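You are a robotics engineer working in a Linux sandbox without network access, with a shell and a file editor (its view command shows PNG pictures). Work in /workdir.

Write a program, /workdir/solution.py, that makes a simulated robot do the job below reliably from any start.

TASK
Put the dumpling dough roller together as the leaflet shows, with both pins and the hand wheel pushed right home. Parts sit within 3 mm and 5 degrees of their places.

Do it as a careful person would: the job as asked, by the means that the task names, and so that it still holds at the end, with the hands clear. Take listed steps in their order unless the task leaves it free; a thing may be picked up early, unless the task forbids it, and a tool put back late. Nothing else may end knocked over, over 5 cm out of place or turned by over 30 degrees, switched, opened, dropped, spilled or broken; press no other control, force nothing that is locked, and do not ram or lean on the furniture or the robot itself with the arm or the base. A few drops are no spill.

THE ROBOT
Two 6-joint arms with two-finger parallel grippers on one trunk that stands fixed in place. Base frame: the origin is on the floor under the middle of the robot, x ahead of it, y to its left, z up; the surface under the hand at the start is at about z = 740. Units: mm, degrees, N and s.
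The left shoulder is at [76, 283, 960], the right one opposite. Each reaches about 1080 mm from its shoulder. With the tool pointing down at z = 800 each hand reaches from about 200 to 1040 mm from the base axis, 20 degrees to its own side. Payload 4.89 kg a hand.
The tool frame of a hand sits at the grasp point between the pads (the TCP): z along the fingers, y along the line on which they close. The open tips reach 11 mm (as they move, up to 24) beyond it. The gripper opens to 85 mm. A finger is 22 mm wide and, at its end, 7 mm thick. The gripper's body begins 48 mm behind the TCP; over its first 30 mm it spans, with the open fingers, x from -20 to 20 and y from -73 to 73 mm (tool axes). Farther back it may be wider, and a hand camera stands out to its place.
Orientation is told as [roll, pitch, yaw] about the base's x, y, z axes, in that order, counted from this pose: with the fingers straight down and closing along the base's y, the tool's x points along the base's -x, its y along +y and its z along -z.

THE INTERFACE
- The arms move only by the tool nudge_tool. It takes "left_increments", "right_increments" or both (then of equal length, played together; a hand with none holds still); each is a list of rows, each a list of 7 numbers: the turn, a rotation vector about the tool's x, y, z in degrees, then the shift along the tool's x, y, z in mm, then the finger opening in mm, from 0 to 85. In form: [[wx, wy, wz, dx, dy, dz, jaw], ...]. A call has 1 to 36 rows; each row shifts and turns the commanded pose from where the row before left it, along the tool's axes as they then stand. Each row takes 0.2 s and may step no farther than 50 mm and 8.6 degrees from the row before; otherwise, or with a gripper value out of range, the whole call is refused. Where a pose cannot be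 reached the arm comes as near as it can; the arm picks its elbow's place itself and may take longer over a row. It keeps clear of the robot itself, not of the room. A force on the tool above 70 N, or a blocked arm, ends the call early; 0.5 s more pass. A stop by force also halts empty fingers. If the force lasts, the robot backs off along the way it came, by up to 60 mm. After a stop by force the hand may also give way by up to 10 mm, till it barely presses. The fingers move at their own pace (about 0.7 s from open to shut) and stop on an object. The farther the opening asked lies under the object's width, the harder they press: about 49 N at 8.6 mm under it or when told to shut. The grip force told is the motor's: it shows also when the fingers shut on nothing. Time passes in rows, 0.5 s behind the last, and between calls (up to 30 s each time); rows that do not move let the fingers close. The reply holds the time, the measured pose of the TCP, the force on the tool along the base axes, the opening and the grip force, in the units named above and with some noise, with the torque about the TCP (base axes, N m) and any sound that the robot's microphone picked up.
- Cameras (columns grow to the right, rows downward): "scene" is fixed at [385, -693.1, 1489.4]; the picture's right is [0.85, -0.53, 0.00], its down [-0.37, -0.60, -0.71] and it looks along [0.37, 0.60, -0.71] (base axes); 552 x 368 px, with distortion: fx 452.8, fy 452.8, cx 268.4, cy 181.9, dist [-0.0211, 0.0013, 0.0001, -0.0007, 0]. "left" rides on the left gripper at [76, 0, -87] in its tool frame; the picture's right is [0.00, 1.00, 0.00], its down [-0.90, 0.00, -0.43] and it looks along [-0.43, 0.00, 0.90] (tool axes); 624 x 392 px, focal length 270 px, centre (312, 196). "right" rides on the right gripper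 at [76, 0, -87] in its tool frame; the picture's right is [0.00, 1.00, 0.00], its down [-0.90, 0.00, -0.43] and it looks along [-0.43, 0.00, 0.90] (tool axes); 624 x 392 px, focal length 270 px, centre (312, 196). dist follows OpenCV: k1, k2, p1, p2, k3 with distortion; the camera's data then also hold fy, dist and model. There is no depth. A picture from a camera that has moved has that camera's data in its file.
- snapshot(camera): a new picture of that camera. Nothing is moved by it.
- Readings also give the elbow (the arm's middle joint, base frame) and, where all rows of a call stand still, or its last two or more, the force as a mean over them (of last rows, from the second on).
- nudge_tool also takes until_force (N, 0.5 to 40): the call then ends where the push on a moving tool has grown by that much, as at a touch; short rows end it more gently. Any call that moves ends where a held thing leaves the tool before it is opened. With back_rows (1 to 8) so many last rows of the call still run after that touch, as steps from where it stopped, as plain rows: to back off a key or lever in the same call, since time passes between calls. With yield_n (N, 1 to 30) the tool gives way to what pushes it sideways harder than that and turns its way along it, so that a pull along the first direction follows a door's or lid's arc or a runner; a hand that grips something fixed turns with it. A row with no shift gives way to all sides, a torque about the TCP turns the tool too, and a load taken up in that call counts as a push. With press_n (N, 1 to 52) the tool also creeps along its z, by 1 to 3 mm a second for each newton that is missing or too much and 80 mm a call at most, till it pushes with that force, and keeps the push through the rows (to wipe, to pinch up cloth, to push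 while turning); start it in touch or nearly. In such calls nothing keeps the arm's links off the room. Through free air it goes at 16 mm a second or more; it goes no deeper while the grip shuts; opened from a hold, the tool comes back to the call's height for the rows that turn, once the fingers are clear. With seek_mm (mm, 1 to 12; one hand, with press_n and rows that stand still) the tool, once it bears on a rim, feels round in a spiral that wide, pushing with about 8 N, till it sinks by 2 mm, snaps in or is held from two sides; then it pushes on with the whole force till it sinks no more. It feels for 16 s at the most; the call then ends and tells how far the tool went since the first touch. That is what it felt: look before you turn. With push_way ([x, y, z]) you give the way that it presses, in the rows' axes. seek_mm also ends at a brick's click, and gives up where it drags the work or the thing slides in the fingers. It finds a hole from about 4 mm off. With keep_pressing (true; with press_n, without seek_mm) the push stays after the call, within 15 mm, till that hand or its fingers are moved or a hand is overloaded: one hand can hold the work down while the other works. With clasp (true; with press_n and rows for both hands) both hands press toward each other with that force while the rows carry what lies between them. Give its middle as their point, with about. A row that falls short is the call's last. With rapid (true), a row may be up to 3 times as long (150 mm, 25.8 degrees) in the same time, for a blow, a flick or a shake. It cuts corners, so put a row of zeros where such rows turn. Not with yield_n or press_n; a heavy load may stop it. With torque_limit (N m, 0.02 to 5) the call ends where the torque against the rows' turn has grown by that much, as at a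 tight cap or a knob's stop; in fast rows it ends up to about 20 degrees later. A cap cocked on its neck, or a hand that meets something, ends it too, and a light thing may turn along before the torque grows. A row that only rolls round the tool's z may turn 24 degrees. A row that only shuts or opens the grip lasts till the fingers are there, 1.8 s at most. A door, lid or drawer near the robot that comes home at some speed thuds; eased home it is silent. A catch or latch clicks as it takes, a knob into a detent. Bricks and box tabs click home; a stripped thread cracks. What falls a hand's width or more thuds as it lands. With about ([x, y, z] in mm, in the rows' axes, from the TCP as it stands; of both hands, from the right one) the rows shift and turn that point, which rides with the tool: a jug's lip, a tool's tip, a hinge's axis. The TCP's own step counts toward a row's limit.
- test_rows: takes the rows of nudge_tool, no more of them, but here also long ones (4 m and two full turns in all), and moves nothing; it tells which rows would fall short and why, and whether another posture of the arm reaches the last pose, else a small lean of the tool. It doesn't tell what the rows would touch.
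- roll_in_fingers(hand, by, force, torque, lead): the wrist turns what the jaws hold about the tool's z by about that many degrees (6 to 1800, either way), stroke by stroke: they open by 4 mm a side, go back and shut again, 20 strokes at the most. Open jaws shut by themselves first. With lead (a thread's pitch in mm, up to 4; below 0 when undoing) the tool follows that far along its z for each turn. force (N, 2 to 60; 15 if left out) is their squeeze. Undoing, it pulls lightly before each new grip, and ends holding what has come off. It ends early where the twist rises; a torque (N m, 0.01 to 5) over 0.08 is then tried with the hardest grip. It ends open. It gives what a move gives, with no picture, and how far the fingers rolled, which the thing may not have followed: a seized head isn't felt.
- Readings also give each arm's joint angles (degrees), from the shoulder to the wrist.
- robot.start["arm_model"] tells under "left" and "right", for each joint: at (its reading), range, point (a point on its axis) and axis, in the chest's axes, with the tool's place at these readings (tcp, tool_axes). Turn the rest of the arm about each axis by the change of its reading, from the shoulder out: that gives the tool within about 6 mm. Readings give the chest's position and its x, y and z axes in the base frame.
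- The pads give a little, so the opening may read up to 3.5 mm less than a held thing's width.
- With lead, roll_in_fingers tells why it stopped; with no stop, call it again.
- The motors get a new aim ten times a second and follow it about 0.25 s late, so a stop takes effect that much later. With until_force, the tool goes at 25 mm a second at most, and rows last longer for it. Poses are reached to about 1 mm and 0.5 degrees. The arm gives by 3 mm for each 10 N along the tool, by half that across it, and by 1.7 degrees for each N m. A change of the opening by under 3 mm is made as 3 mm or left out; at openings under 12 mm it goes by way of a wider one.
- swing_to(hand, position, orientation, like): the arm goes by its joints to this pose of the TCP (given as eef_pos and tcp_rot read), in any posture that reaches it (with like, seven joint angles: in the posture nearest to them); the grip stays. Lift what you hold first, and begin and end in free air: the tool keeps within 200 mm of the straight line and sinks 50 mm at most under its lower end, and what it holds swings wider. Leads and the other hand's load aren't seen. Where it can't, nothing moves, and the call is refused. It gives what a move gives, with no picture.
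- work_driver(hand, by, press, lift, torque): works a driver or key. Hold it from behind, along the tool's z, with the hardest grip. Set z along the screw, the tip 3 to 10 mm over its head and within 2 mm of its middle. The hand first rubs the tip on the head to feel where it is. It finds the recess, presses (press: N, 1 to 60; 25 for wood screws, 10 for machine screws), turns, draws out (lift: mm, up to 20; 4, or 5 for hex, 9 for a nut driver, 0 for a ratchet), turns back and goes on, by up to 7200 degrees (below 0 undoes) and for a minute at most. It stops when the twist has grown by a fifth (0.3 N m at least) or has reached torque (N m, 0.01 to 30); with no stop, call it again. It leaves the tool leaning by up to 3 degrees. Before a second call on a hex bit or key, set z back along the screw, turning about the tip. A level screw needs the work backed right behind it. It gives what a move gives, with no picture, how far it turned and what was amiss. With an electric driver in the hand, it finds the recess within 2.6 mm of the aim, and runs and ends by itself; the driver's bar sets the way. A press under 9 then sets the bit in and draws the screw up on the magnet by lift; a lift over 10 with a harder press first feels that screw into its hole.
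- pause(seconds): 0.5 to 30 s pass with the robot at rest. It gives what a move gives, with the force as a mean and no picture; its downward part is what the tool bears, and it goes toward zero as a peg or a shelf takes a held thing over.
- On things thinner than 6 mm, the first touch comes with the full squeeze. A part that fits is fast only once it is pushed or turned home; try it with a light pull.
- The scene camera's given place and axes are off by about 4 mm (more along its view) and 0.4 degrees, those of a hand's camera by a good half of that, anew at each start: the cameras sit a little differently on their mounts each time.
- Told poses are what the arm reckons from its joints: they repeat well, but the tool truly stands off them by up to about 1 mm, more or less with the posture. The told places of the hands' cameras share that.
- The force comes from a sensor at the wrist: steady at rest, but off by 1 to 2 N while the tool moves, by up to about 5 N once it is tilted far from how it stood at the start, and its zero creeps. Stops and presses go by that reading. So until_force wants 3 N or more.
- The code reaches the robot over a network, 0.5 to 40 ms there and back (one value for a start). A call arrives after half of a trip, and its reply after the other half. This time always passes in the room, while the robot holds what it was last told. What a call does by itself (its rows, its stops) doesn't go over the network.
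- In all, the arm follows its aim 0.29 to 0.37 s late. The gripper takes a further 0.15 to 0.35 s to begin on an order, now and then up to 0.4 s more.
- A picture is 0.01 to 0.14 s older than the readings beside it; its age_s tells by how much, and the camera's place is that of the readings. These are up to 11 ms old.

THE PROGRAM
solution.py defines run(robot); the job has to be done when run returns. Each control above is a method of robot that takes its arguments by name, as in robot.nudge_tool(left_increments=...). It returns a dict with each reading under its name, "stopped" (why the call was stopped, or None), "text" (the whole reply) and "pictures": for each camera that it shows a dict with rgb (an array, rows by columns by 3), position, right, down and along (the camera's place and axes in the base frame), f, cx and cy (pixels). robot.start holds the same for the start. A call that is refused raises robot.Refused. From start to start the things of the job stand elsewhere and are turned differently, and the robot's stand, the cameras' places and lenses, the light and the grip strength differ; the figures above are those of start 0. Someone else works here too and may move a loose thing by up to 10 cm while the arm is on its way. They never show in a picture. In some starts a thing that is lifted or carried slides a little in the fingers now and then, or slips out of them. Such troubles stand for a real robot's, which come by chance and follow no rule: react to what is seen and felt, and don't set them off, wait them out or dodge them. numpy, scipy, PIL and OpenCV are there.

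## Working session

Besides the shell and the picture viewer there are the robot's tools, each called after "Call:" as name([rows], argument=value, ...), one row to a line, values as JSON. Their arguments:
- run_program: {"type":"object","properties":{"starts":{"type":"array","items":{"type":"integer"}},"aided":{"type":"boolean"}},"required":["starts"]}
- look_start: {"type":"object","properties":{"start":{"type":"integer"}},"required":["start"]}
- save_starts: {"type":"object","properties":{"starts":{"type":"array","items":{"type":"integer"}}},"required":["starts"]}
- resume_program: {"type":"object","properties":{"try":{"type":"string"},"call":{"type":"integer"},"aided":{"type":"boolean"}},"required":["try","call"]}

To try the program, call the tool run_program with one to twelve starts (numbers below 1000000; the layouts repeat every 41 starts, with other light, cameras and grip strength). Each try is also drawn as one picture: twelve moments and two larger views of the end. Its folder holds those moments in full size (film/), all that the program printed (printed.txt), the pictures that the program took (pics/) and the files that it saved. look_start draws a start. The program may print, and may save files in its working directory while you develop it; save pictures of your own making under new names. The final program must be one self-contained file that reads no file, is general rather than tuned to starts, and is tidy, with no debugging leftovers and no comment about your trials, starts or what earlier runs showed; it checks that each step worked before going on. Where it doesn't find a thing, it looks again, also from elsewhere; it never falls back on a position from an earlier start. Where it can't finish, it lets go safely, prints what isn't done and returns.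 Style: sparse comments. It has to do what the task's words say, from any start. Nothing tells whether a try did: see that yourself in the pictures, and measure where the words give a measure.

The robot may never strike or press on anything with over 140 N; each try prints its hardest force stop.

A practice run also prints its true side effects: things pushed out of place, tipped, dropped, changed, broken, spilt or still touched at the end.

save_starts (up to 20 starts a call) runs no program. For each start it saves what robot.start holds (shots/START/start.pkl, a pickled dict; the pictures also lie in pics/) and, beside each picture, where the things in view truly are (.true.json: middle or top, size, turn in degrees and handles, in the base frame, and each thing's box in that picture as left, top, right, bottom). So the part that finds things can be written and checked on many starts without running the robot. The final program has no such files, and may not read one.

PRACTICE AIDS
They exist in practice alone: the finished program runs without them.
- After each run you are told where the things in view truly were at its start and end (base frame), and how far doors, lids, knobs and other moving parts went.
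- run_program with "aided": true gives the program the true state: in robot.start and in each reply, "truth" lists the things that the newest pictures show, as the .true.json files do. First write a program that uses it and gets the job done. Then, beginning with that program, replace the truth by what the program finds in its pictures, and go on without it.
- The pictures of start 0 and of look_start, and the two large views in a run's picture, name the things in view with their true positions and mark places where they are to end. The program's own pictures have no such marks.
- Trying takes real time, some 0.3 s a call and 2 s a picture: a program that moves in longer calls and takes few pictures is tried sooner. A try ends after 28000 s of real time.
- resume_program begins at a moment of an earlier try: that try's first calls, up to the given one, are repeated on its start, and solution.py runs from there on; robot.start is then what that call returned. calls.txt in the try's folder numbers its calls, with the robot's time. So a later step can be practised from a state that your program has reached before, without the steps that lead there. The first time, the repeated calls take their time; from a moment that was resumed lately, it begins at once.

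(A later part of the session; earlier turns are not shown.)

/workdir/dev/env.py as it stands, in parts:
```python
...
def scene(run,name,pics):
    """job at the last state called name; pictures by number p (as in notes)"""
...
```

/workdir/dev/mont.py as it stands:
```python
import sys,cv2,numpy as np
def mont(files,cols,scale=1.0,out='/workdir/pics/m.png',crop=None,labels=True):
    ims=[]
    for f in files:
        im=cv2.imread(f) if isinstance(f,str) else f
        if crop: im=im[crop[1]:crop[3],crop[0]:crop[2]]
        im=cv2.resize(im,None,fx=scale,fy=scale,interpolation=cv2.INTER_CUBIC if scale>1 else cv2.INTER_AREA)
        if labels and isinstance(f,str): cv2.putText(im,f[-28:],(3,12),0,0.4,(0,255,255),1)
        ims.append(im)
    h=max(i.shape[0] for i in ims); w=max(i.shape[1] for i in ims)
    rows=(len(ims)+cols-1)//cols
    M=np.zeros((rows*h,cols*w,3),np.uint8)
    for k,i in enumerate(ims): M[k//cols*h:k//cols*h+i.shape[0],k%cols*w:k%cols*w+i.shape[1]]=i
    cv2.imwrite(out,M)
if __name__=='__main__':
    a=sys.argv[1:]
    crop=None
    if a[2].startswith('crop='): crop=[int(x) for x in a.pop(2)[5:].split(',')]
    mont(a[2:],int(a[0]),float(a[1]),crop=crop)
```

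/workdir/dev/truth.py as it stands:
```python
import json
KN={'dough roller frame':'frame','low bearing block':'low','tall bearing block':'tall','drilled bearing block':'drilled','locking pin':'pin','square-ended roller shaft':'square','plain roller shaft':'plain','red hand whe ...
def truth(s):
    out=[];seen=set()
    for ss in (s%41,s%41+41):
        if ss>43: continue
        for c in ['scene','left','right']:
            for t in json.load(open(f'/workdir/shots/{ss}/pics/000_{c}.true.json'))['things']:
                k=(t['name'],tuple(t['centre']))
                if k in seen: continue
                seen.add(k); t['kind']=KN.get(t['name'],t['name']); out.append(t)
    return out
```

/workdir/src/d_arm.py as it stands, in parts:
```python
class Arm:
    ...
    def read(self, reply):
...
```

```bash
cd /workdir && for d in runs/026_start*; do echo "== $d"; sed -n '/ tray [0-9]/,/ low block/p' $d/notes.txt | grep -E "   (in|felt|seated|on) " | grep -v "in hand" | head -5 | cut -c1-150; done; cat src/f_plan.py
```

```text
== runs/026_start18
c54 p18 t130   in 0.32 0 [-0.0 1.0 0.1] [0.5 -0.6 0.3 -0.0 0.2 -0.2]
c57 p19 t133   seated [0.64] [0.1 -0.4 -0.1 -0.1 -0.2 -0.3]
== runs/026_start28
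c222 p70 t503   in 0.76 0 [-1.1 0.5 -0.3] [0.3 0.2 0.8 -0.0 -0.0 0.2]
c225 p71 t506   seated [0.68] [0.7 0.4 -0.2 0.3 0.3 0.1]
c466 p130 t992   in 31.46 4 [-1.7 -1.9 -1.9] [-0.4 -0.2 31.5 -0.4 0.1 -0.2]
c467 p130 t996   felt 22.88 [-0.9 -2.0 0.2] [-1.0 0.1 22.9 -1.6 -0.0 0.6]
c468 p130 t997   on 17.93 [-1.2 -1.2 2.0] [-1.2 -0.0 17.9 -2.5 -0.0 0.4]
== runs/026_start30
c57 p18 t135   in 3.41 0 [0.0 0.1 -0.5] [-0.5 0.2 3.4 -0.1 -0.1 0.2]
c58 p18 t153   felt 1.00 [-2.6 -3.9 9.1] [-1.1 0.1 1.0 0.9 0.9 0.5]
c61 p19 t156   seated [0.66] [-0.7 -0.1 0.1 -0.1 0.2 0.5]
c397 p97 t826   in -0.66 0 [1.0 0.1 -2.5] [-0.7 0.3 -0.2 -0.0 0.1 0.4]
c401 p99 t829   seated [0.87] [-0.6 -0.1 -0.7 -0.1 0.3 -0.4]
== runs/026_start37
c68 p21 t151   in 5.66 0 [-0.2 0.0 0.8] [0.1 -0.1 5.7 0.1 0.1 -0.0]
c69 p21 t157   felt 0.52 [-1.2 0.9 0.9] [0.6 -0.9 0.5 -0.3 0.9 -0.5]
c72 p22 t160   seated [0.71] [0.2 0.8 0.0 0.1 -0.2 -0.2]
c311 p74 t664   in 4.03 4 [-0.2 0.0 -2.0] [0.0 0.0 4.0 0.2 0.0 0.0]
c314 p75 t668   seated [0.83, 0.82] [-0.0 0.1 -0.3 0.5 -0.4 -0.9]
== runs/026_start43
c54 p18 t133   in 1.11 0 [0.7 -0.6 1.4] [0.4 -0.1 1.1 0.0 0.1 -0.2]
c57 p19 t136   seated [0.68] [-0.2 0.3 -0.1 -0.4 -0.3 -0.2]
c364 p90 t783   in 1.22 0 [2.4 -1.6 -2.1] [-0.0 -1.2 0.2 -0.5 0.3 0.1]
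c369 p92 t788   seated [0.74] [0.1 -0.2 -1.2 -0.2 0.1 0.4]
c394 p97 t839   in -0.64 0 [1.1 0.4 0.5] [0.5 -0.5 -0.6 -0.2 -0.0 -0.1]
== runs/026_start44
c117 p36 t262   in 1.40 0 [0.1 0.9 -0.4] [0.1 -0.5 1.4 -0.0 0.0 -0.2]
c120 p37 t265   seated [0.68] [0.7 -0.0 0.7 -1.3 1.9 -0.7]
c509 p135 t897   in -0.25 0 [-0.8 0.0 1.1] [0.0 0.3 -0.2 -0.2 0.1 -0.0]
c513 p137 t900   seated [0.83] [-0.3 -0.7 0.2 -0.5 0.4 0.0]
c541 p142 t963   in 8.09 8 [-0.5 0.8 -2.9] [8.1 -0.1 -0.5 0.1 -0.3 -0.2]
== runs/026_start46
c117 p37 t263   in 0.66 0 [0.3 0.2 0.5] [-0.1 -0.1 0.7 -0.1 -0.3 0.0]
c120 p38 t266   seated [0.64] [0.1 0.3 -0.5 0.2 -0.4 0.1]
== runs/026_start52
c146 p53 t306   in 1.91 0 [0.4 -0.1 1.0] [0.3 0.1 1.9 -0.0 0.0 -0.1]
c149 p54 t310   seated [0.67] [-0.6 0.3 0.5 0.1 0.5 0.4]
== runs/026_start58
c56 p18 t132   in 0.08 0 [-0.2 0.5 0.2] [-1.1 0.7 0.1 0.3 0.2 0.3]
c59 p19 t136   seated [0.69] [-0.0 0.6 -0.4 0.8 0.6 0.3]
== runs/026_start64
c56 p18 t137   in 0.29 0 [-0.1 0.4 1.2] [-0.1 0.4 0.3 0.0 0.0 -0.0]
c59 p19 t140   seated [0.68] [0.5 0.2 -1.3 0.2 -0.8 0.1]
c229 p56 t494   in 30.92 4 [0.0 1.2 -1.1] [0.0 0.1 30.9 0.1 -0.1 0.1]
c230 p56 t499   felt -0.17 [0.0 1.1 1.2] [-0.1 0.3 -0.2 0.2 0.0 0.1]
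c234 p57 t504   seated [0.86, 0.89] [-0.2 -0.1 -0.3 0.3 0.5 0.9]


# ---------------------------------------------------------------- seats and grips

POST_TOP, POSTS_WIDTH, WHEEL_ON_SHAFT, HOVER = 146.7, 75.8, 85.0, 8.0
FURNITURE = ("leaflet", "left board", "right board")


class Seat:
    """Where a part ends in the frame's axes, the way it goes in, how deep, and how far short it may be let go."""

    def __init__(self, name, kind, at, way=-Z, depth=None, shorts=(0,)):
        self.name, self.kind, self.T, self.way, self.shorts = name, kind, pose(at), way, shorts
        self.depth = depth or POST_TOP - at[2] - SHAPES[kind].low[2]
        self.travel, self.part, self.entered = self.depth + HOVER, None, None

    def fitting(self, T):
        """The pose in the seat that is nearest to T."""
        if self.kind in SYMMETRIES:
            return min((self.T @ S for S in SYMMETRIES[self.kind]), key=lambda home: apart(home, T)[1])
        axis = Y if self.kind == "pin" else X
        return pose(self.T[:3, 3], (swing(T[:3, :3] @ axis, axis) @ T)[:3, :3])


def seats():
    def pair(name, kind, y, z, *args, **options):
        return [Seat(f"{name} on the {side} side", kind, (x, y, z), *args, **options) for side, x in (("gear", -56.2), ("wheel", 56.2))]

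    slides = (0, 4, 8, 12, 16, 20, 25)
    return [Seat("flour tray", "tray", (0, 0, 20)), *pair("low block", "low", 0, 63.7, shorts=slides),
            Seat("square-ended roller", "square", (0, 0, 71.2)), *pair("tall block", "tall", 0, 93.7, shorts=slides[:3]),
            Seat("plain roller", "plain", (0, 0, 115.2)), *pair("drilled block", "drilled", 0, 130.7, shorts=slides[:4]),
            *pair("pin", "pin", -9.4, 134.8, Y, 83, (0, 6, 12, 20, 28, 36)), Seat("green plate", "green", (0, 30.1, 109), shorts=slides[:3]),
            Seat("yellow plate", "yellow", (0, -30.1, 109), shorts=slides[:3]), Seat("hand wheel", "wheel", (WHEEL_ON_SHAFT, 0, 71.2), -X, 25.5, (0, 4, 8, 11, 13))]


def ways_round(kind):
    """The turns of a part that leave it right in its seat, each with a cost."""
    if kind in ("plain", "pin"):
        return [(turn(X if kind == "plain" else Y, a), 0) for a in range(-60, 61, 20)]
    if kind in ("square", "wheel"):
        return [(turn(X, a), 2.0 * (kind == "wheel" and a != 0)) for a in (0, 90, 180, 270)]
    return [(S, 0) for S in SYMMETRIES[kind]]


def upright(thing):
    """Renames the roll of a round part so that its z points up as far as its symmetry allows."""
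    if thing.kind in ("plain", "square", "pin"):
        rolls = [thing.T @ turn(Y if thing.kind == "pin" else X, a) for a in range(0, 360, 90 if thing.kind == "square" else 2)]
        thing.T = max(rolls, key=lambda T: T[2, 2])


def pulls(part):
    """Small turns, in its own axes, that the closing fingers can give a part: a leaning wheel is raised on its rim."""
    up = part.T[2, :3]
    slope = np.degrees(np.arcsin(min(1, abs(up[0]))))
    if part.kind != "wheel" or not 5 < slope < 80:
        return [np.eye(4)]
    foot = (7.4 if up[0] < 0 else -4.5) * X - 59.5 * unit(up * (0, 1, 1))
    hinge = unit(np.cross(X, up)) * np.sign(-up[0])
    return [pose(foot) @ turn(hinge, a) @ pose(-foot) for a in (0, 8, 12, 17) if a < slope + 2]


def deeper(width, opening):
    """The shift that keeps the finger tips in place when they open from a width."""
    return shift(z=tip_reach(width) - tip_reach(min(85, opening)))


def lean(axis, degrees, v):
    return turn(axis, degrees)[:3, :3] @ v


@functools.cache
def grips(kind):
    """Tool poses in the part's axes, with the part's width there and a cost."""
    found, half = [], SHAPES[kind].high

    def add(tips, closing, approach, width, cost):
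        for y in (closing, -closing):
            found.append((pose(tips - tip_reach(width) * approach, np.c_[np.cross(y, approach), y, approach]), width, cost))

    if kind in BLOCKS:
        for k, degrees in itertools.product(range(3), range(0, 360, 15)):
            closing, approach = np.eye(3)[k], lean(np.eye(3)[k], degrees, np.eye(3)[k - 1])
            surface = (half / np.maximum(np.abs(approach), 1e-6)).min()
            for depth, cost in ((17, 0.0), (12, 0.15), (9, 0.6)) if k == 0 else ((surface + 4, 0.3), (surface - 2, 0.8)):
                add((depth - surface) * approach, closing, approach, 2 * half[k], cost)
    elif kind in ("square", "plain"):
        for roll, tilt, x, depth in itertools.product(range(-75, 76, 15), (0, -15, 15, -30, 30), (0, -12, 12, -22, 24), (11, 6)):
            approach = lean(X, roll, lean(Y, tilt, -Z))
            add(depth * approach + (x - 3) * X, lean(X, roll, Y), approach, 42, (x / 14) ** 2 + (depth < 8))
    elif kind == "pin":
        spots = (-43, 9, 23.4, 0), (-43, 6, 23.4, 0.2), (-43, 3, 23.4, 1), (-34, 6, 23.4, 1.5), (-14, 4, 8, 4)
        for roll, tilt, (y, depth, width, cost) in itertools.product(range(-40, 41, 20), range(-60, 61, 15), spots):
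            approach = lean(Y, roll, lean(X, tilt, -Z))
            add(depth * approach + y * Y, lean(Y, roll, X), approach, width, cost)
    elif kind == "tray":
        for x, tilt, flip in itertools.product((0, -11, 11, -20, 20), (0, -10, 10), (1, -1)):
            add(np.array([x, 0, -3.0 * flip]), Y, lean(Y, tilt, -Z * flip), 57, abs(x) / 20)
        for roll in (30, 60, 120, 150, 210, 240, 300, 330):
            add(np.zeros(3), Y, lean(Y, roll, -Z), 57, 3)
    elif kind == "wheel":
        for roll in (*range(-130, 131, 10), -136, 136, -142, 142, -148, 148):
            approach = lean(X, roll, -Z)
            for radius, cost in ((29, 0), (36, 0.3), (43, 0.8)):
                add(1.5 * X - radius * approach, X, approach, 12, cost + 0.2 * (abs(roll) > 145))
        for roll, tilt in itertools.product(range(0, 180, 30), (0, -25, 25, -50, 50)):
            approach = lean(X, roll, lean(Y, tilt, -X))
            add(np.array([39, 0, -43]) + 13 * approach, lean(X, roll, Y), approach, 17, 2.5)
        for roll in range(0, 180, 30):
            add(-5.7 * X, lean(X, roll, Y), X, 30, 2.5)
    else:
        for x, tilt in itertools.product((0, -18, 18, -30, 30), range(-75, 76, 15)):
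            add(np.array([x, 0, 59 - 22 * np.cos(np.radians(tilt))]), Y, lean(Y, tilt, -Z), 4, abs(x) / 40 + abs(tilt) / 100)
        for edge, tilt in itertools.product(((50, 0, 30), (-50, 0, 30), (50, 0, -40), (-50, 0, -40), (0, 0, -59)), (0, -30, 30)):
            inward = -np.sign(edge[0]) * X if edge[0] else Z
            add(edge + 20 * inward, Y, lean(Y, tilt, inward), 4, 1)
        # a plate that lies flat is pinched by a strip, with one finger in the window
        low, high = WINDOWS[kind]
        for (a, b), x, face in itertools.product(((-59, low), (high, 59)), (0, -22, 22), (1, -1)):
            add(np.array([x, 2.2 * face, (a + b) / 2]), Z, face * Y, b - a, 1 + abs(x) / 20 + 2 * (b > 0))
    return [np.array(column) for column in zip(*found)]


# ---------------------------------------------------------------- room to move

def nearest(shape, T, thing, limit):
    """The distance between a shape at T and a thing, or `limit` if it is at least that."""
    if np.linalg.norm(apply(T, shape.middle) - thing.middle) > shape.radius + thing.shape.radius + limit:
        return limit
    across = inv(T) @ thing.T
    for a, b, M in ((shape, thing.shape, across), (thing.shape, shape, inv(across))):
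        pts = apply(M, b.skin)
        pts = pts[((pts > a.low - limit) & (pts < a.high + limit)).all(1)]
        if len(pts):
            limit = min(limit, a.distance(pts).min())
    return limit


def has_room(shape, T, things, margin):
    return (apply(T, shape.corners)[:, 2].min() > TABLE + margin
            and all(nearest(shape, T, t, need) >= need for t in things for need in [margin + 3 * (t.kind == "leaflet")]))


def arm_has_room(arm, T, things, margin=12):
    if not np.isfinite(arm.chain.strain(T)) or T[1, 3] * arm.side < -340:
        return False
    q = arm.chain.joints(T)
    centres, radii = arm.chain.balls(q)
    return ((centres[:, 2] - radii).min() > TABLE + margin
            and all((t.shape.distance(apply(inv(t.T), centres)) - radii).min() > margin for t in things if t.shape.radius > 60)
            and all(t.shape.distance(arm.chain.upper_arm(q)).min() > UPPER_ARM_GUARD for t in things if t.kind == "arm"))


def line_is_free(arm, a, b, opening, things, margin, every=14):
    steps = np.linspace(0, 1, int(apart(a, b)[0] / every) + 2)
    return (all(has_room(hand_shape(opening), between(a, b, t), things, margin) for t in steps)
            and all(arm_has_room(arm, T, things) for T in (a, b)))


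def route(arm, goal, things, load=None):
    """Poses that lead up, across and down to the goal, or None. `load` is a shape and its pose in the hand."""
    bodies = [(hand_shape(opening), np.eye(4)) for opening in {round(arm.width), round(arm.jaw)}] + ([load] if load else [])

    def free(poses, easy_ends):
        for T in poses:
            away = min(np.linalg.norm(T[:3, 3] - end[:3, 3]) for end in easy_ends)
            margin = min(20, away / 6 - 2)
            if away > 8 and not (arm_has_room(arm, T, things) and all(has_room(s, T @ at, things, margin) for s, at in bodies)):
                return False
        return True

    def exits(T):
        rise = max(0, TABLE + 190 - min(apply(T @ at, s.corners)[:, 2].min() for s, at in bodies))
        inward = unit((arm.chain.base - T[:3, 3]) * (1, 1, 0))
        groups = [[(min(lead, rise) * Z, up * rise * Z + back * inward) for lead in ((0, 40) if back else (0,))]
                  for up, back in ((1, 0), (1, 40), (1, 90), (1, 160), (0.5, 0), (0.5, 60), (0.5, 160), (1.5, 100))]
        asides = [far * lean(Z, bend, inward) for far in (40, 80) for bend in range(0, 360, 45)]
        for legs in groups + [[(aside, aside + rise * Z) for aside in asides], [(0, 0)]]:
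            for corner, top in ((moved(T, a), moved(T, b)) for a, b in legs):
                way = [between(a, b, t) for a, b in ((T, corner), (corner, top)) for t in np.linspace(0, 1, int(apart(a, b)[0] / 25) + 2)[1:]]
                if arm.chain.strain(top) < arm.chain.strain(T) + 1.2 and free(way, [T]):
                    yield [corner, top] if apart(T, corner)[0] > 1 else [top]
                    break

    ends = arm.aim, goal
    if apart(*ends)[0] < 70 and apart(*ends)[1] < 30 and free([between(*ends, t) for t in (0.25, 0.5, 0.75)], ends):
        return [goal]
    outs, ins = (list(itertools.islice(exits(T), 3)) for T in ends)
    hubs = [[]] + [[shift(x, y * arm.side, z) @ DOWN] for z in (1020, 1120) for x, y in ((640, 200), (560, 50), (560, 400))]
    for hub, out, into in itertools.product(hubs, outs, ins):
        stops = [out[-1], *hub, into[-1]]
        across = [T for a, b in zip(stops, stops[1:]) for T in arm.sweep(a, b)]
        way = out + out[-1:] + across + into[::-1] + [goal]
        if free(across, ends) and arm.can_follow(way):
            return way
    return None


def unseen(marks, eye, things):
    """The share of the marks that the things hide from an eye."""
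    screens = [t for t in things if np.linalg.norm(t.middle - marks[0]) < t.shape.radius + 300]
    return np.any([t.shape.hides(apply(inv(t.T), eye), apply(inv(t.T), marks)) for t in screens], axis=0).mean()


def lookouts(arm, marks, side, things, rivals, spans):
    """Tool poses, best first, from which the camera sees the marks from about `side`, well clear of `rivals`."""
    poses, costs = [], []
    for azimuth, height, span in itertools.product(range(0, 360, 15), (15, 30, 45, 60, 75), spans):
        view = pose(marks.mean(0)) @ turn(Z, azimuth) @ turn(Y, height) @ shift(-span) @ turn(Y, 90)
        hidden = unseen(marks, view[:3, 3], things + rivals[:2])
        for roll in range(0, 360, 45) if hidden < 0.75 else ():
            poses.append(view @ turn(Z, roll) @ inv(CAMERA))
            costs.append(span / 130 - 3 * abs(view[:3, 2] @ side) + angle(poses[-1][:3, 2], -Z) / 80 + 5 * hidden)
    costs = np.array(costs) + arm.chain.strain(np.reshape(poses, (-1, 4, 4)))
    hand = hand_shape(arm.width)
    for k in np.argsort(costs)[:np.isfinite(costs).sum()]:
        if arm_has_room(arm, poses[k], things + rivals, 30) and has_room(hand, poses[k], things, 25) and has_room(hand, poses[k], rivals, 45):
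            yield poses[k]


# ---------------------------------------------------------------- choosing arms and grips

BACK_OFF = 45.0


def check_pick(arm, part, T, width, things):
    """The cost and the finger opening for taking (or setting down) a part with the tool at T, or None."""
    in_window = part.kind in WINDOWS and width > 20
    if not arm_has_room(arm, moved(T, 30 * Z), things):
        return None
    if not in_window and not line_is_free(arm, T, T @ shift(z=-30), width + 8, [part], 0.5):
        return None
    if in_window:
        tries = [(min(10, np.ptp(WINDOWS[part.kind]) - 7), -1.5, 0)]
    else:
        tries = (16, 2.5, 0), (10, 1.5, 0.7), (6, 0.7, 2.5)
    for spare, margin, cost in tries:
        if line_is_free(arm, T, T @ shift(z=-BACK_OFF), min(85, width + spare), things, margin):
            return cost, min(85, width + spare)
    return None


def check_seat(arm, seat, home, way, G, width, things):
    """The cost, how far short of home the part is let go, and the pose to withdraw to; or None."""
    hover = moved(home, -seat.travel * way)
    if not has_room(SHAPES[seat.kind], hover, [t for t in things if not t.built and t.kind != "frame"], 2):
        return None
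    for short in seat.shorts:
        part = Thing(seat.kind, moved(home, -short * way))
        T = part.T @ G
        if has_room(hand_shape(width + 5), T, things, 1.2):
            for back in (T @ shift(z=-BACK_OFF), moved(T, 60 * Z)):
                if (line_is_free(arm, T, back, width + 5, things, 1.0) and line_is_free(arm, T, back, width + 5, [part], 0.3)
                        and line_is_free(arm, T, hover @ G, width, things, 1.2)):
                    return short / 8, short, inv(T) @ back
            if not line_is_free(arm, hover @ G, hover @ G, width, things, 1.2):
                break
    return None


def spare_places(kind, things, top):
    """Poses in which a part can be laid on free table between the arms."""
    rests = [turn(Y, 11), turn(Y, 114)] if kind == "wheel" else [turn(X, -6)] if kind == "pin" else RESTS.get(kind, [UPRIGHT])
    spots = np.array([(x, y, TABLE + 5) for x in range(420, 900, 25) for y in range(-400, 401, 25)], float)
    room = np.min([t.shape.distance(apply(inv(t.T), spots)) for t in things], axis=0)
    room = np.minimum(room, [cv2.pointPolygonTest(top.astype(np.float32), (x, y), True) for x, y, _ in spots]) - SHAPES[kind].radius
    worth = np.where(room > 12, np.minimum(room, 70) - np.hypot(spots[:, 0] - 600, spots[:, 1]) / 6, -np.inf)
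    places = []
    while len(places) < 3 and np.isfinite(worth.max()):
        places.append(spots[worth.argmax()])
        worth[np.linalg.norm(spots - places[-1], axis=1) < 130] = -np.inf
    return [shift(*p[:2]) @ turn(Z, yaw) @ resting(kind, rest) for p in places for yaw in range(0, 360, 30) for rest in rests]


def meeting_places(things):
    """Poses in the air, over the emptiest table between the arms, at which a plate can pass from hand to hand."""
    spots = np.array([(x, y, TABLE + 130) for x in (520, 580, 640, 700) for y in range(-240, 241, 40)], float)
    room = np.min([t.shape.distance(apply(inv(t.T), spots)) for t in things if t.shape.high[2] > 50], axis=0)
    worth = np.minimum(room, 170) - np.hypot(spots[:, 0] - 620, spots[:, 1]) / 4
    return [pose(spots[worth.argmax()] + up * Z) @ turn(Z, yaw) @ turn(X, tilt) @ turn(Y, roll)
            for up in (0, 70) for yaw in (-30, 0, 30) for tilt in (-45, 45) for roll in (0, 90, -90, 180)]


class Move:
    """One carry with this arm and grip: to a seat, or (with `short` None) to the table or to the grip that comes `then`."""

    def __init__(self, arm, G, width, opening, pull=np.eye(4), target=None, short=None, back=None):
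        self.arm, self.G, self.width, self.opening, self.pull = arm, G, width, opening, pull
        self.target, self.short, self.back, self.then = target, short, back, None


def plan(arms, part, seat, home, way, things, top, failed=()):
    """The cheapest chain of carries that takes the part to its seat: its cost and its first move."""
    G, widths, grip_costs = grips(part.kind)
    things, holder, in_air = [t for t in things if t is not part], [arm for arm in arms if arm.load is part], part.kind in WINDOWS
    if holder:
        G, widths, grip_costs = np.r_[G, [inv(holder[0].hold)]], np.r_[widths, holder[0].grip.width], np.r_[grip_costs, 0]
    turns, ends = pulls(part), ways_round(part.kind)
    places = meeting_places(things) if in_air else spare_places(part.kind, things, top)
    states = np.array([part.T @ S for S in turns] + [home @ S for S, _ in ends] + places)
    starts, goals, relays = slice(len(turns)), slice(len(turns), len(turns) + len(ends)), slice(len(turns) + len(ends), None)
    tools = states[:, None] @ G
    tilt = np.degrees(np.arccos(np.clip(-tools[..., 2, 2], -1, 1)))
    lowest = np.stack([(tools[:, g, 2, :3] @ hand_shape(w + 6).corners.T).min(1) for g, w in enumerate(widths)], 1) + tools[..., 2, 3]
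    base = np.where((lowest > TABLE + 0.7 - 2.2 * in_air) & (tilt < 100), (tilt / 45) ** 2 + grip_costs / 2, np.inf)
    base[starts] += np.arange(len(turns))[:, None] * (1 + 1.5 * grip_costs)
    base[goals] += np.array([c for _, c in ends])[:, None] + 20 * (in_air & (widths > 20))
    away = tools @ shift(z=-BACK_OFF)
    away[goals] = tools[goals] - pose(seat.travel * way) + np.eye(4)
    costs = np.array([base + np.maximum(arm.chain.strain(tools), arm.chain.strain(away)) for arm in arms])
    if in_air:
        tips = G[:, :3, 3] + 20 * G[:, :3, 2]
        crowded = (np.linalg.norm(tips[:, None] - tips, axis=2) < 62) | (G[:, :3, 2] @ G[:, :3, 2].T > 0.1)
        for a, arm in enumerate(arms):
            costs[a, relays][tools[relays, :, 1, 2] * arm.side > -0.3] = np.inf
    for arm, T in failed:
        costs[arms.index(arm), starts] += 3 * (np.abs(tools[starts] - T)[..., :3, :] / (0.3, 0.3, 0.3, 8) < 1).all((2, 3))
    checked = {}
    if holder:
        cell = arms.index(holder[0]), 0, len(G) - 1
        costs[:, starts], costs[1 - cell[0], :, -1] = np.inf, np.inf
        costs[cell], checked[cell] = 0, (0, None)
        costs[cell[0], goals, -1] += [apart(holder[0].pose, T)[1] / 90 * (apart(holder[0].pose, T)[0] < 200) for T in tools[goals, -1]]

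    def regrip(ahead):
        """From the cost ahead of each arm, place and grip, the cost of arriving there with each arm and grip."""
        if not in_air:
            return np.broadcast_to(ahead.min((0, 2))[:, None], ahead.shape) + 5
        usable = np.isfinite(ahead).any((0, 1))
        return (ahead[::-1, :, None][..., usable] + np.where(crowded[:, usable], np.inf, 0)).min(3, initial=np.inf) + 8

    while len(checked) < 2500:
        onward, values = [costs[:, goals].min(1)], []
        while len(values) < 2 and places and (costs[:, starts].min(1) + np.array(onward)).min() > 5 * len(onward):
            values.append(costs[:, relays] + regrip(costs[:, relays] + onward[-1][:, None]))
            onward.append(values[-1].min(1))
        totals = costs[:, starts].min(1) + np.array(onward)
        hops, a, g = np.unravel_index(totals.argmin(), totals.shape)
        if not np.isfinite(totals.min()):
            break
        chain = [(a, costs[a, starts, g].argmin(), g)]
        for level in range(hops - 1, -1, -1):
            s = relays.start + values[level][a, :, g].argmin()
            chain.append((a, s, g))
            ahead = costs[:, s] + onward[level]
            if in_air:
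                ahead[a], ahead[:, crowded[g]] = np.inf, np.inf
            a, g = np.unravel_index(ahead.argmin(), ahead.shape)
            chain.append((a, s, g))
        chain.append((a, goals.start + costs[a, goals, g].argmin(), g))
        fresh = [cell for cell in chain[-1:] + chain[:-1] if cell not in checked]
        if not fresh:
            (a, s, g), end = chain[:2]
            plan.chain = " ".join(f"{arms[a].hand[0]}{tilt[s, g]:.0f}" for a, s, g in chain)  #DEV
            move = Move(arms[a], G[g], widths[g], checked[a, s, g][1], turns[s], states[end[1]], *(() if hops else checked[end][1:]))
            if hops and in_air:
                a, s, g = chain[2]
                move.then = Move(arms[a], G[g], widths[g], checked[a, s, g][1])
            return totals.min(), move
        a, s, g = cell = fresh[0]
        if s < starts.stop:
            wide = widths[g] + 2 * apart(tools[s, g], tools[0, g])[0]
            checked[cell] = check_pick(arms[a], part, tools[s, g] @ deeper(widths[g], wide), wide, things)
        elif s < goals.stop:
            checked[cell] = check_seat(arms[a], seat, states[s], way, G[g], widths[g], things)
        else:
            checked[cell] = check_pick(arms[a], Thing(part.kind, states[s]), tools[s, g], widths[g], things)
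        costs[cell] += checked[cell][0] if checked[cell] else np.inf
    return np.inf, None


def pushes(arms, part, home, way, short, things):
    """Ways to push a part home with the finger tips, best first: the arm, its opening, and its pose with the part home."""
    opening, reach = {"wheel": (16, 10.5), "pin": (0, 54.5)}.get(part.kind, (0, part.shape.high[2]))
    hand, things, tries = hand_shape(opening), [t for t in things if t is not part], []
    for roll, tilt, flip in itertools.product(range(0, 360, 15), (0, 15, 30, 45, 60, 70, 78, 90, 102, 115), (1, -1)):
        closing = lean(way, roll, unit(np.cross(way, X + 0.3 * Y + 0.1 * Z)) if abs(way[2]) > 0.7 else np.cross(way, Z))
        approach = lean(closing, tilt, way)
        x = flip * np.cross(closing, approach)
        tip = home[:3, 3] - reach * way - 11 * np.sign(np.round(x @ way, 3)) * x + 4 * (tilt > 85) * approach
        tries.append(pose(tip - tip_reach(opening) * approach, np.c_[x, flip * closing, approach]))
    tries = np.array(tries)
    costs = np.array([arm.chain.strain(tries) for arm in arms]) + 3 * (1 + tries[:, 2, 2]) + 6 * np.maximum(-tries[:, :3, 2] @ way + 0.1, 0)
    seated = Thing(part.kind, home)
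    for a, k in zip(*np.unravel_index(np.argsort(costs, None)[:np.isfinite(costs).sum()], costs.shape)):
        overlap = nearest(hand, tries[k], seated, 0.0)
        T = moved(tries[k], 1.1 * min(overlap + 0.8, 0) * way)
        start = moved(T, -(short + 7) * way)
        if (overlap > (-9 if part.kind == "pin" else -1) and line_is_free(arms[a], start, moved(T, 3 * way), opening, things, 1.0)
                and line_is_free(arms[a], start, start @ shift(z=-BACK_OFF), opening, things + [part], 2.0)):
            yield arms[a], opening, T


def awkwardness(arms, F, things, top):
    """What it would cost to fit each part but the blocks with the frame standing at F."""
    things, costs = [Thing("frame", F)] + [t for t in things if t.kind != "frame"], []
    for seat in seats():
        for part in [t for t in things if t.kind == seat.kind and not t.built][:1]:
            if seat.kind not in BLOCKS:
                costs.append(min(40, plan(arms, part, seat, F @ seat.T, F[:3, :3] @ seat.way, things, top)[0]))
            things.remove(part)
        things.append(Thing(seat.kind, F @ seat.T))
        things[-1].built = True
    return np.array(costs)


def drags(arms, frame, things):
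    """Better places for the frame, likeliest first, each with an arm and the tool poses that drag it there."""
    things, places = [t for t in things if t is not frame], []
    for dx, dy, yaw in itertools.product(range(-180, 21, 20), range(-120, 121, 20), range(-105, 106, 15)):
        T = moved(frame.T, (dx, dy, 0)) @ turn(Z, yaw)
        cost = np.hypot(dx, dy) / 80 + abs(yaw) / 60 + max(0, T[0, 3] - 740) / 25 + abs(T[1, 3]) / 120 + 6 * max(0, T[0, 0] - 0.2)
        places.append((cost, T))
    holds = [shift(x, 0, 124) @ turn(Y, tilt) @ turn(Z, flip) @ DOWN @ shift(z=-tip_reach(POSTS_WIDTH))
             for x in (-56.2, 56.2) for tilt in (0, -15, 15, -30, 30) for flip in (0, 180)]
    gaps, offered = [nearest(frame.shape, frame.T, t, 60) - 2 for t in things], []
    for _, goal in sorted(places, key=lambda place: place[0])[:400]:
        if any(np.all(np.less(apart(goal, T), (45, 25))) for T in offered):
            continue
        way = np.array([between(frame.T, goal, t) for t in np.linspace(0, 1, 9)])
        if not all(nearest(frame.shape, T, t, need) >= need for T, wish in zip(way[::-1], [50] + [20] * 7)
                   for t, now in zip(things, gaps) for need in [min(now, 20 if t.kind in FURNITURE else wish)]):
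            continue
        options = [(arm.chain.strain(way @ G).max() + angle(G[:3, 2], -Z) / 30 - ((way[0] @ G - way[0]) * (goal - way[0]))[:2, 3].sum() / 6000,
                    arm, way @ G) for arm in arms for G in holds]
        for cost, arm, tools in sorted(options, key=lambda option: option[0]):
            if np.isfinite(cost) and check_pick(arm, frame, tools[0], POSTS_WIDTH, things) and all(
                    line_is_free(arm, T, T @ shift(z=-BACK_OFF), 85, things, 12, 45) for T in tools[1:]):
                offered.append(goal)
                yield goal, arm, tools
                break
```

```bash
cd /workdir && grep -n "" runs/026_start43/notes.txt | sed -n '/  shaft /,$p' | cut -c1-220 | head -60
```

```text
189:c499 p132 t991   shaft [0.9 0.0 71.2 20.0 0.0 0.0] 0.64@3 0.72@15 0.72@18 0.72@22 0.71@28 0.63@44 0.61@56 0.60@64 0.61@70 0.61@88
190:c499 p132 t991 hand wheel 4.99 r7 r10 right short 11 at [926.3 -336.3 800.4] G [1.5 33.4 57.8 110.4 110.4 -29.6]
191:c505 p133 t1005   pick 0.73 0.93 [-0.3 -0.0 -0.3 -0.1 1.5 0.2]
192:c511 p133 t1015   lifted 0.10 [0.0 0.0 -2.4]
193:c511 p133 t1015  hand wheel 1.91 r12 r10 right short 11
194:c516 p133 t1033   posted [0.0 289.8 77.6] [-0.0 1.0 0.0]
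195:c518 p135 t1033   in hand 0.64 [-0.4 -1.4 0.0 0.3]
196:c520 p135 t1036   in 21.54 11 [0.4 -0.4 -1.6] [21.5 -0.3 0.7 0.1 0.1 -0.0]
197:c523 p137 t1038   in hand 0.65 [1.3 0.4 -0.0 -1.1]
198:c525 p137 t1041   in 22.69 11 [2.6 0.3 -1.3] [22.7 -0.2 -0.4 -0.1 -0.3 0.4]
199:c528 p139 t1042   in hand 0.62 [-1.0 0.1 -0.1 1.3] 0.70 [12.8 1.5 -0.7 -11.3] 0.71 [14.0 1.3 -0.7 -12.8] 0.54 [0.5 0.3 -0.7 -0.6]
200:c528 p139 t1042   SLID [15.1 -0.3 0.5 -0.7 -13.6 0.4]
201:c528 p139 t1042  hand wheel 6.75 r9 r20 l23 l0 right short None
202:c533 p140 t1059   in hand 0.81 [-5.1 -0.0 -0.1 -0.1] 0.77 [-3.9 -4.3 0.0 -0.1] 0.75 [1.6 -3.1 -0.0 -3.3]
203:c535 p140 t1062   laid [-0.8 0.3 3.7 0.0 0.4 -0.2] [0.2 -0.1 -1.7]
204:c538 p141 t1065   lies [3.5 4.4 4.8 -4.1 1.5 -0.5]
205:c538 p141 t1065 hand wheel 1.66 l27 l0 left short 8 at [599.3 29.4 803.8] G [1.5 20.4 56.2 116.4 116.4 -20.5]
206:c544 p142 t1078   pick 0.71 0.93 [1.9 1.2 0.5 -0.7 0.1 -0.0]
207:c548 p142 t1085   lifted 0.10 [0.4 -0.1 -3.9]
208:c548 p142 t1085  hand wheel 1.00 l28 l0 left short 8
209:c552 p142 t1102   posted [-204.9 204.9 77.6] [-0.0 1.0 -0.0]
210:c554 p144 t1102   in hand 0.71 [2.0 0.9 -0.0 4.4]
211:c554 p144 t1102   SLID [2.0 -0.0 0.9 -0.0 4.4 0.0]
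212:c554 p144 t1102  hand wheel 1.06 l0 l4 left short 8
213:c559 p144 t1121   posted [-204.9 204.9 77.6] [-0.0 1.0 0.0]
214:c561 p146 t1121   in hand 0.71 [-0.2 0.2 0.0 0.7]
215:c563 p146 t1124   in 21.38 8 [0.8 -2.1 -2.1] [21.4 -0.6 0.6 -0.2 -0.1 0.2]
216:c566 p148 t1125   in hand 0.70 [-0.3 0.1 -0.0 0.2]
217:c568 p148 t1128   in 22.11 8 [1.1 -1.4 -2.1] [22.1 -0.1 -0.1 0.0 -0.2 0.2]
218:c571 p150 t1129   in hand 0.70 [-0.2 -0.1 -0.0 0.3]
219:c573 p150 t1132   in 23.04 8 [2.1 -0.7 -1.5] [23.0 1.1 0.1 0.1 0.0 0.1]
220:c576 p152 t1134   in hand 0.71 [-0.8 0.1 -0.0 0.9]
221:c578 p152 t1136   in 22.83 8 [2.6 -1.0 -1.4] [22.8 -1.2 -0.8 -0.2 -0.3 -0.1]
222:c581 p154 t1138   in hand 0.71 [-0.2 0.2 -0.0 -0.0]
223:c583 p154 t1141   in 23.00 8 [2.0 -0.0 -2.3] [23.0 0.9 0.8 0.2 -0.0 0.2]
224:c586 p156 t1142   in hand 0.70 [-0.7 -0.0 -0.0 1.0]
225:c588 p156 t1145   in 22.75 8 [2.5 -0.8 -2.6] [22.7 -0.4 -1.4 -0.3 -0.2 -0.2]
226:c591 p158 t1146   in hand 0.71 [-0.1 -0.0 -0.1 -0.0]
227:c593 p158 t1149   in 21.58 8 [0.9 -0.5 -3.2] [21.6 -0.1 0.9 0.3 -0.3 0.4]
228:c594 p158 t1150 TROUBLE the hand wheel does not go on
229:c594 p158 t1150   backing out right
230:c595 p158 t1153   backing out right
231:c597 p158 t1161   backing out right
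232:c598 p158 t1163   backing out right
233:c599 p158 t1166   backing out right
234:c600 p158 t1168   backing out right
235:c601 p158 t1169 TROUBLE no free way for the arm
236:c601 p158 t1169   backing out right
237:c602 p158 t1172   backing out right
238:c602 p158 t1172   backing out right
239:c603 p158 t1175   backing out right
240:c604 p158 t1178   backing out right
241:c605 p158 t1180   backing out right
242:c606 p158 t1181 TROUBLE no free way for the arm
243:c606 p158 t1181   backing out right
244:c607 p158 t1184   backing out right
245:c607 p158 t1184   backing out right
246:c608 p158 t1186   backing out right
247:c609 p158 t1187   backing out right
248:c610 p158 t1189   backing out right
```

View /workdir/runs/026_start43/film.png

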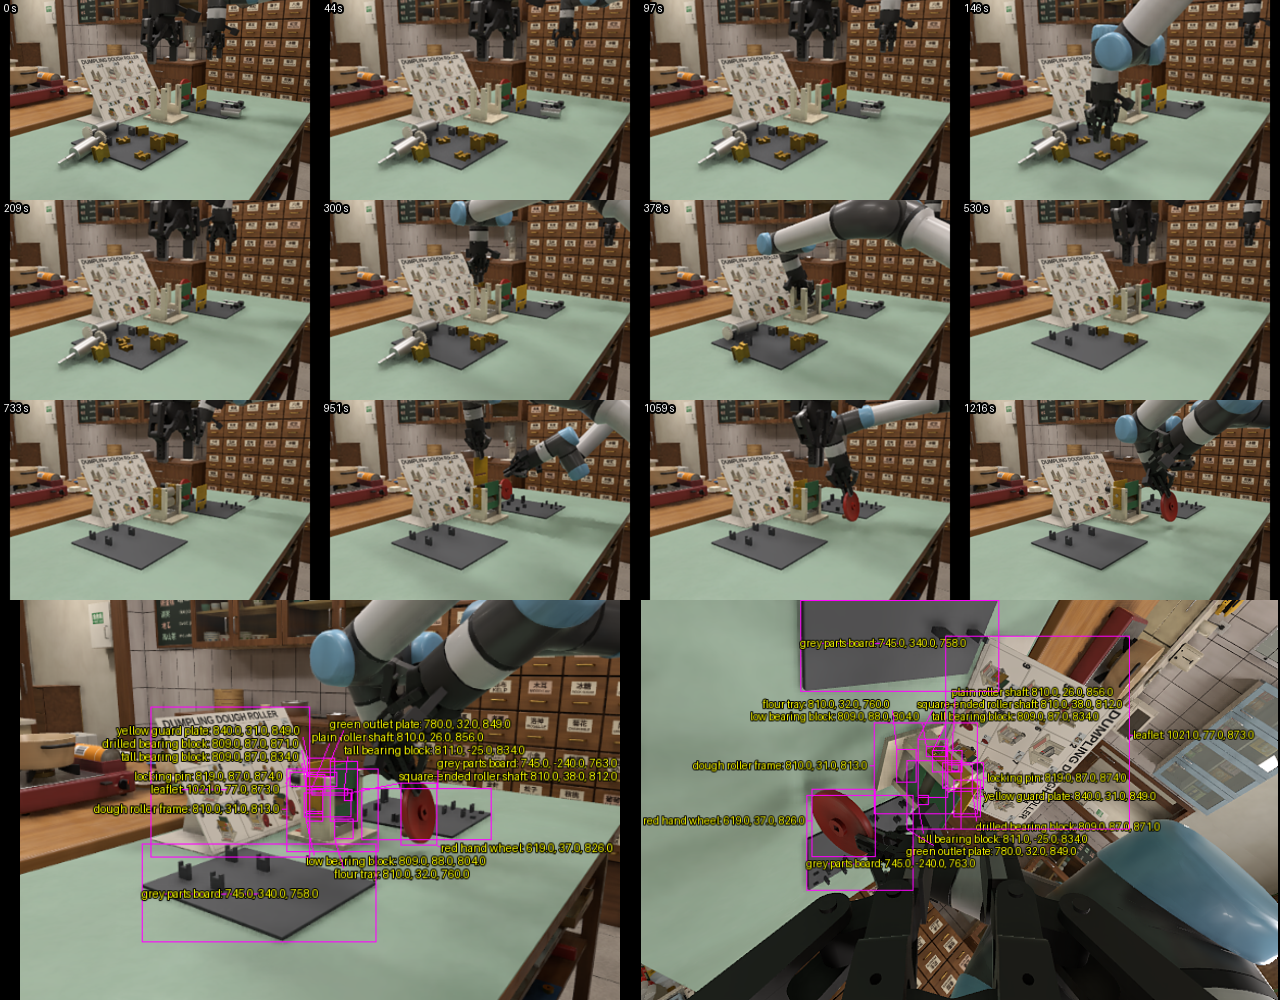

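```bash
cd /workdir && cat > /tmp/v1.py <<'E'
exec(open('/workdir/dev/env.py').read())
job,P=scene('026_start43','hand wheel',[131,132,134,135,145,146])
ims=[cv2.resize((255*(cv2.imread(p.file)/255.)**.7).astype(np.uint8),None,fx=1,fy=1) for p in P]
mont(ims,2)
E
python3 /tmp/v1.py; for d in runs/026_start* runs/023_start* runs/022_start*; do echo "== $d"; sed -n '/  shaft /,$p' $d/notes.txt | grep -E "   (shaft|in|on|felt) " | grep -v "in hand" | head -8 | cut -d' ' -f4- | cut -c1-130; done
```

```text
== runs/026_start18
  shaft [-0.6 0.0 71.2 -2.0 0.0 0.0] 0.65@-2 0.65@4 0.60@16 0.56@26 0.56@35 0.51@45 0.56@54 0.57@65 0.63@80 0.64@84
  in 4.48 4 [0.9 0.1 1.3] [4.5 -0.8 -0.0 -0.0 -0.1 -0.0]
== runs/026_start28
== runs/026_start30
  shaft [-1.0 0.0 71.2 1.5 0.0 0.0] 0.81@-0 0.80@3 0.80@6 0.75@17 0.62@34 0.59@45 0.60@53 0.65@66 0.78@86 0.79@88
  shaft [-0.9 0.0 71.2 0.3 0.0 0.0] 0.77@-1 0.76@3 0.76@5 0.61@24 0.52@36 0.51@45 0.52@55 0.63@71 0.76@87 0.77@88
  in -0.66 0 [1.0 0.1 -2.5] [-0.7 0.3 -0.2 -0.0 0.1 0.4]
== runs/026_start37
  shaft [0.7 0.0 71.2 -2.1 0.0 0.0] 0.79@-3 0.77@5 0.76@7 0.68@17 0.51@35 0.50@45 0.52@55 0.75@77 0.74@80 0.78@85
  in 8.27 8 [1.1 0.8 -0.4] [8.3 0.1 -0.3 0.3 -0.2 -0.1]
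== runs/026_start43
  shaft [0.9 0.0 71.2 20.0 0.0 0.0] 0.64@3 0.72@15 0.72@18 0.72@22 0.71@28 0.63@44 0.61@56 0.60@64 0.61@70 0.61@88
  in 21.54 11 [0.4 -0.4 -1.6] [21.5 -0.3 0.7 0.1 0.1 -0.0]
  in 22.69 11 [2.6 0.3 -1.3] [22.7 -0.2 -0.4 -0.1 -0.3 0.4]
  in 21.38 8 [0.8 -2.1 -2.1] [21.4 -0.6 0.6 -0.2 -0.1 0.2]
  in 22.11 8 [1.1 -1.4 -2.1] [22.1 -0.1 -0.1 0.0 -0.2 0.2]
  in 23.04 8 [2.1 -0.7 -1.5] [23.0 1.1 0.1 0.1 0.0 0.1]
  in 22.83 8 [2.6 -1.0 -1.4] [22.8 -1.2 -0.8 -0.2 -0.3 -0.1]
  in 23.00 8 [2.0 -0.0 -2.3] [23.0 0.9 0.8 0.2 -0.0 0.2]
== runs/026_start44
  shaft [0.2 0.0 71.2 -1.4 0.0 0.0] 0.72@-1 0.72@1 0.72@4 0.68@15 0.56@36 0.53@44 0.54@53 0.68@73 0.72@82 0.71@84
  in 8.09 8 [-0.5 0.8 -2.9] [8.1 -0.1 -0.5 0.1 -0.3 -0.2]
== runs/026_start46
  shaft [1.2 0.0 71.2 -17.7 0.0 0.0] 0.69@-10 0.68@-4 0.57@20 0.56@28 0.55@37 0.59@46 0.73@68 0.73@71 0.73@72 0.73@74
  in 3.78 4 [-0.8 -1.1 4.5] [3.8 0.8 -0.6 -0.1 -0.1 -0.2]
== runs/026_start52
  shaft [-0.4 0.0 71.2 -0.7 0.0 0.0] 0.72@-0 0.72@1 0.72@3 0.58@25 0.55@36 0.57@43 0.58@53 0.61@70 0.72@85 0.72@87
  in 8.08 8 [0.5 0.1 -0.4] [8.1 0.9 -0.2 0.3 0.2 0.0]
== runs/026_start58
  shaft [-0.7 0.0 71.2 34.6 0.0 0.0] 0.50@4 0.57@14 0.63@24 0.67@31 0.66@36 0.65@40 0.61@49 0.57@58 0.48@70 0.42@82
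  in 24.34 8 [-0.5 -0.8 -1.9] [24.3 -0.6 -0.1 0.2 0.2 -0.1]
  in 24.32 8 [-0.0 -0.2 -1.4] [24.3 0.6 0.1 -0.1 0.3 0.2]
  in 7.26 8 [0.2 -0.6 0.5] [7.3 -0.3 0.3 -0.1 0.0 -0.1]
== runs/026_start64
  shaft [0.4 0.0 71.2 2.0 0.0 0.0] 0.63@1 0.62@6 0.59@12 0.58@14 0.43@36 0.48@47 0.48@55 0.49@64 0.60@85 0.62@89
  in 8.55 8 [1.0 0.4 2.3] [8.6 -0.4 0.3 0.3 0.1 -0.1]
== runs/023_start23
  shaft 0.65 [-0.4 0.0 71.2 -3.2 0.0 0.0] 0.64@0 0.63@2 0.64@5 0.56@21 0.55@28 0.51@48 0.52@54 0.53@64 0.63@85 0.65@87
  in 32.26 8 [-1.2 -1.0 0.5] [32.3 0.9 -0.6 0.4 -0.0 -0.0]
  in 34.76 8 [-1.1 -0.5 -2.7] [34.8 0.2 -0.5 0.0 0.1 0.1]
  in 37.88 8 [-1.5 -0.2 -1.4] [37.9 0.6 -0.3 -0.2 0.2 -0.1]
  in 36.39 8 [-1.0 -0.4 -1.6] [36.4 0.5 -0.1 0.2 0.5 -0.1]
  in 34.99 8 [-1.2 -0.5 -2.7] [35.0 1.1 -0.9 0.1 0.0 -0.1]
  in 36.95 8 [-0.8 -0.5 -2.0] [36.9 -0.4 -0.6 0.1 0.1 -0.2]
  in 35.27 8 [-1.3 -0.7 -2.1] [35.3 -0.2 0.7 -0.0 -0.4 0.3]
== runs/023_start4
  shaft 0.69 [-1.4 0.0 71.2 -25.0 0.0 0.0] 0.60@-1 0.58@2 0.57@22 0.57@26 0.54@32 0.56@45 0.69@65 0.69@70 0.69@72 0.68@73
  in 4.32 4 [0.4 4.1 -3.3] [4.3 0.2 -0.2 0.3 0.0 -0.1]
== runs/023_start7
  shaft 0.79 [-0.6 0.0 71.2 -4.8 0.0 0.0] 0.78@-1 0.77@4 0.77@6 0.66@18 0.52@34 0.51@44 0.54@56 0.65@68 0.79@85 0.78@87
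  in 10.88 11 [-1.0 -1.7 -2.3] [10.9 -0.4 -0.1 -0.1 0.4 0.1]
== runs/022_start1
  shaft 0.67 [0.4 -0.2 72.1 -0.1 0.5 0.2] -0.09
  shaft 0.68 [0.2 -0.0 71.2 -0.0 -0.0 0.0] -0.03
  shaft 0.63 [0.1 -0.0 71.2 -0.0 -0.0 0.0] -0.05
  in -2.77 0 [-0.7 1.8 0.8] [-2.8 -0.2 -0.3 -0.2 0.4 -0.3]
== runs/022_start11
== runs/022_start14
== runs/022_start15
  shaft 0.50 [0.6 0.1 72.2 0.4 0.5 -0.1] 0.42
  in 7.73 8 [0.9 0.3 -0.1] [7.7 -0.1 0.6 0.1 -0.0 -0.2]
== runs/022_start17
  shaft 0.43 [-0.7 -0.0 71.6 21.3 0.7 0.1] 21.32
  shaft 0.39 [-0.9 0.0 71.3 36.0 -0.0 0.0] 35.96
  shaft 0.44 [-0.9 -0.1 71.2 34.4 -0.0 -0.0] 34.41
  in 14.02 14 [0.0 -0.6 -1.0] [14.0 0.1 -0.6 0.1 0.1 0.1]
== runs/022_start2
== runs/022_start3
== runs/022_start5
== runs/022_start6
  shaft 0.40 [-0.7 0.4 72.8 -7.3 0.9 -0.1] -7.31
  shaft 0.42 [-0.5 0.1 71.2 -17.2 -0.0 0.0] -17.17
  shaft 0.46 [-0.7 0.0 71.3 -18.7 -0.0 0.0] -18.66
  in 21.83 8 [1.3 -1.4 0.0] [21.8 -0.4 -0.1 0.0 0.1 0.1]
  on 14.63 [3.2 -0.4 2.3] [14.6 -0.3 0.3 0.0 0.3 0.1]
  shaft 0.42 [-1.7 -0.2 71.3 -18.5 -0.0 0.0] -18.52
  in 22.55 8 [0.5 -1.3 -0.4] [22.6 0.4 -0.1 -0.1 -0.3 -0.1]
  on 14.77 [3.4 -1.1 2.0] [14.8 0.8 0.0 0.1 0.3 0.0]
== runs/022_start9
  shaft 0.54 [0.4 0.1 71.8 2.6 -0.1 0.3] 2.64
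  shaft 0.51 [0.4 -0.1 71.3 0.2 -0.0 -0.0] 0.19
  shaft 0.52 [0.5 -0.1 71.3 0.3 -0.0 -0.0] 0.26
  in -1.80 0 [0.4 1.1 0.4] [-1.8 0.2 -0.9 -0.0 -0.1 0.0]
```

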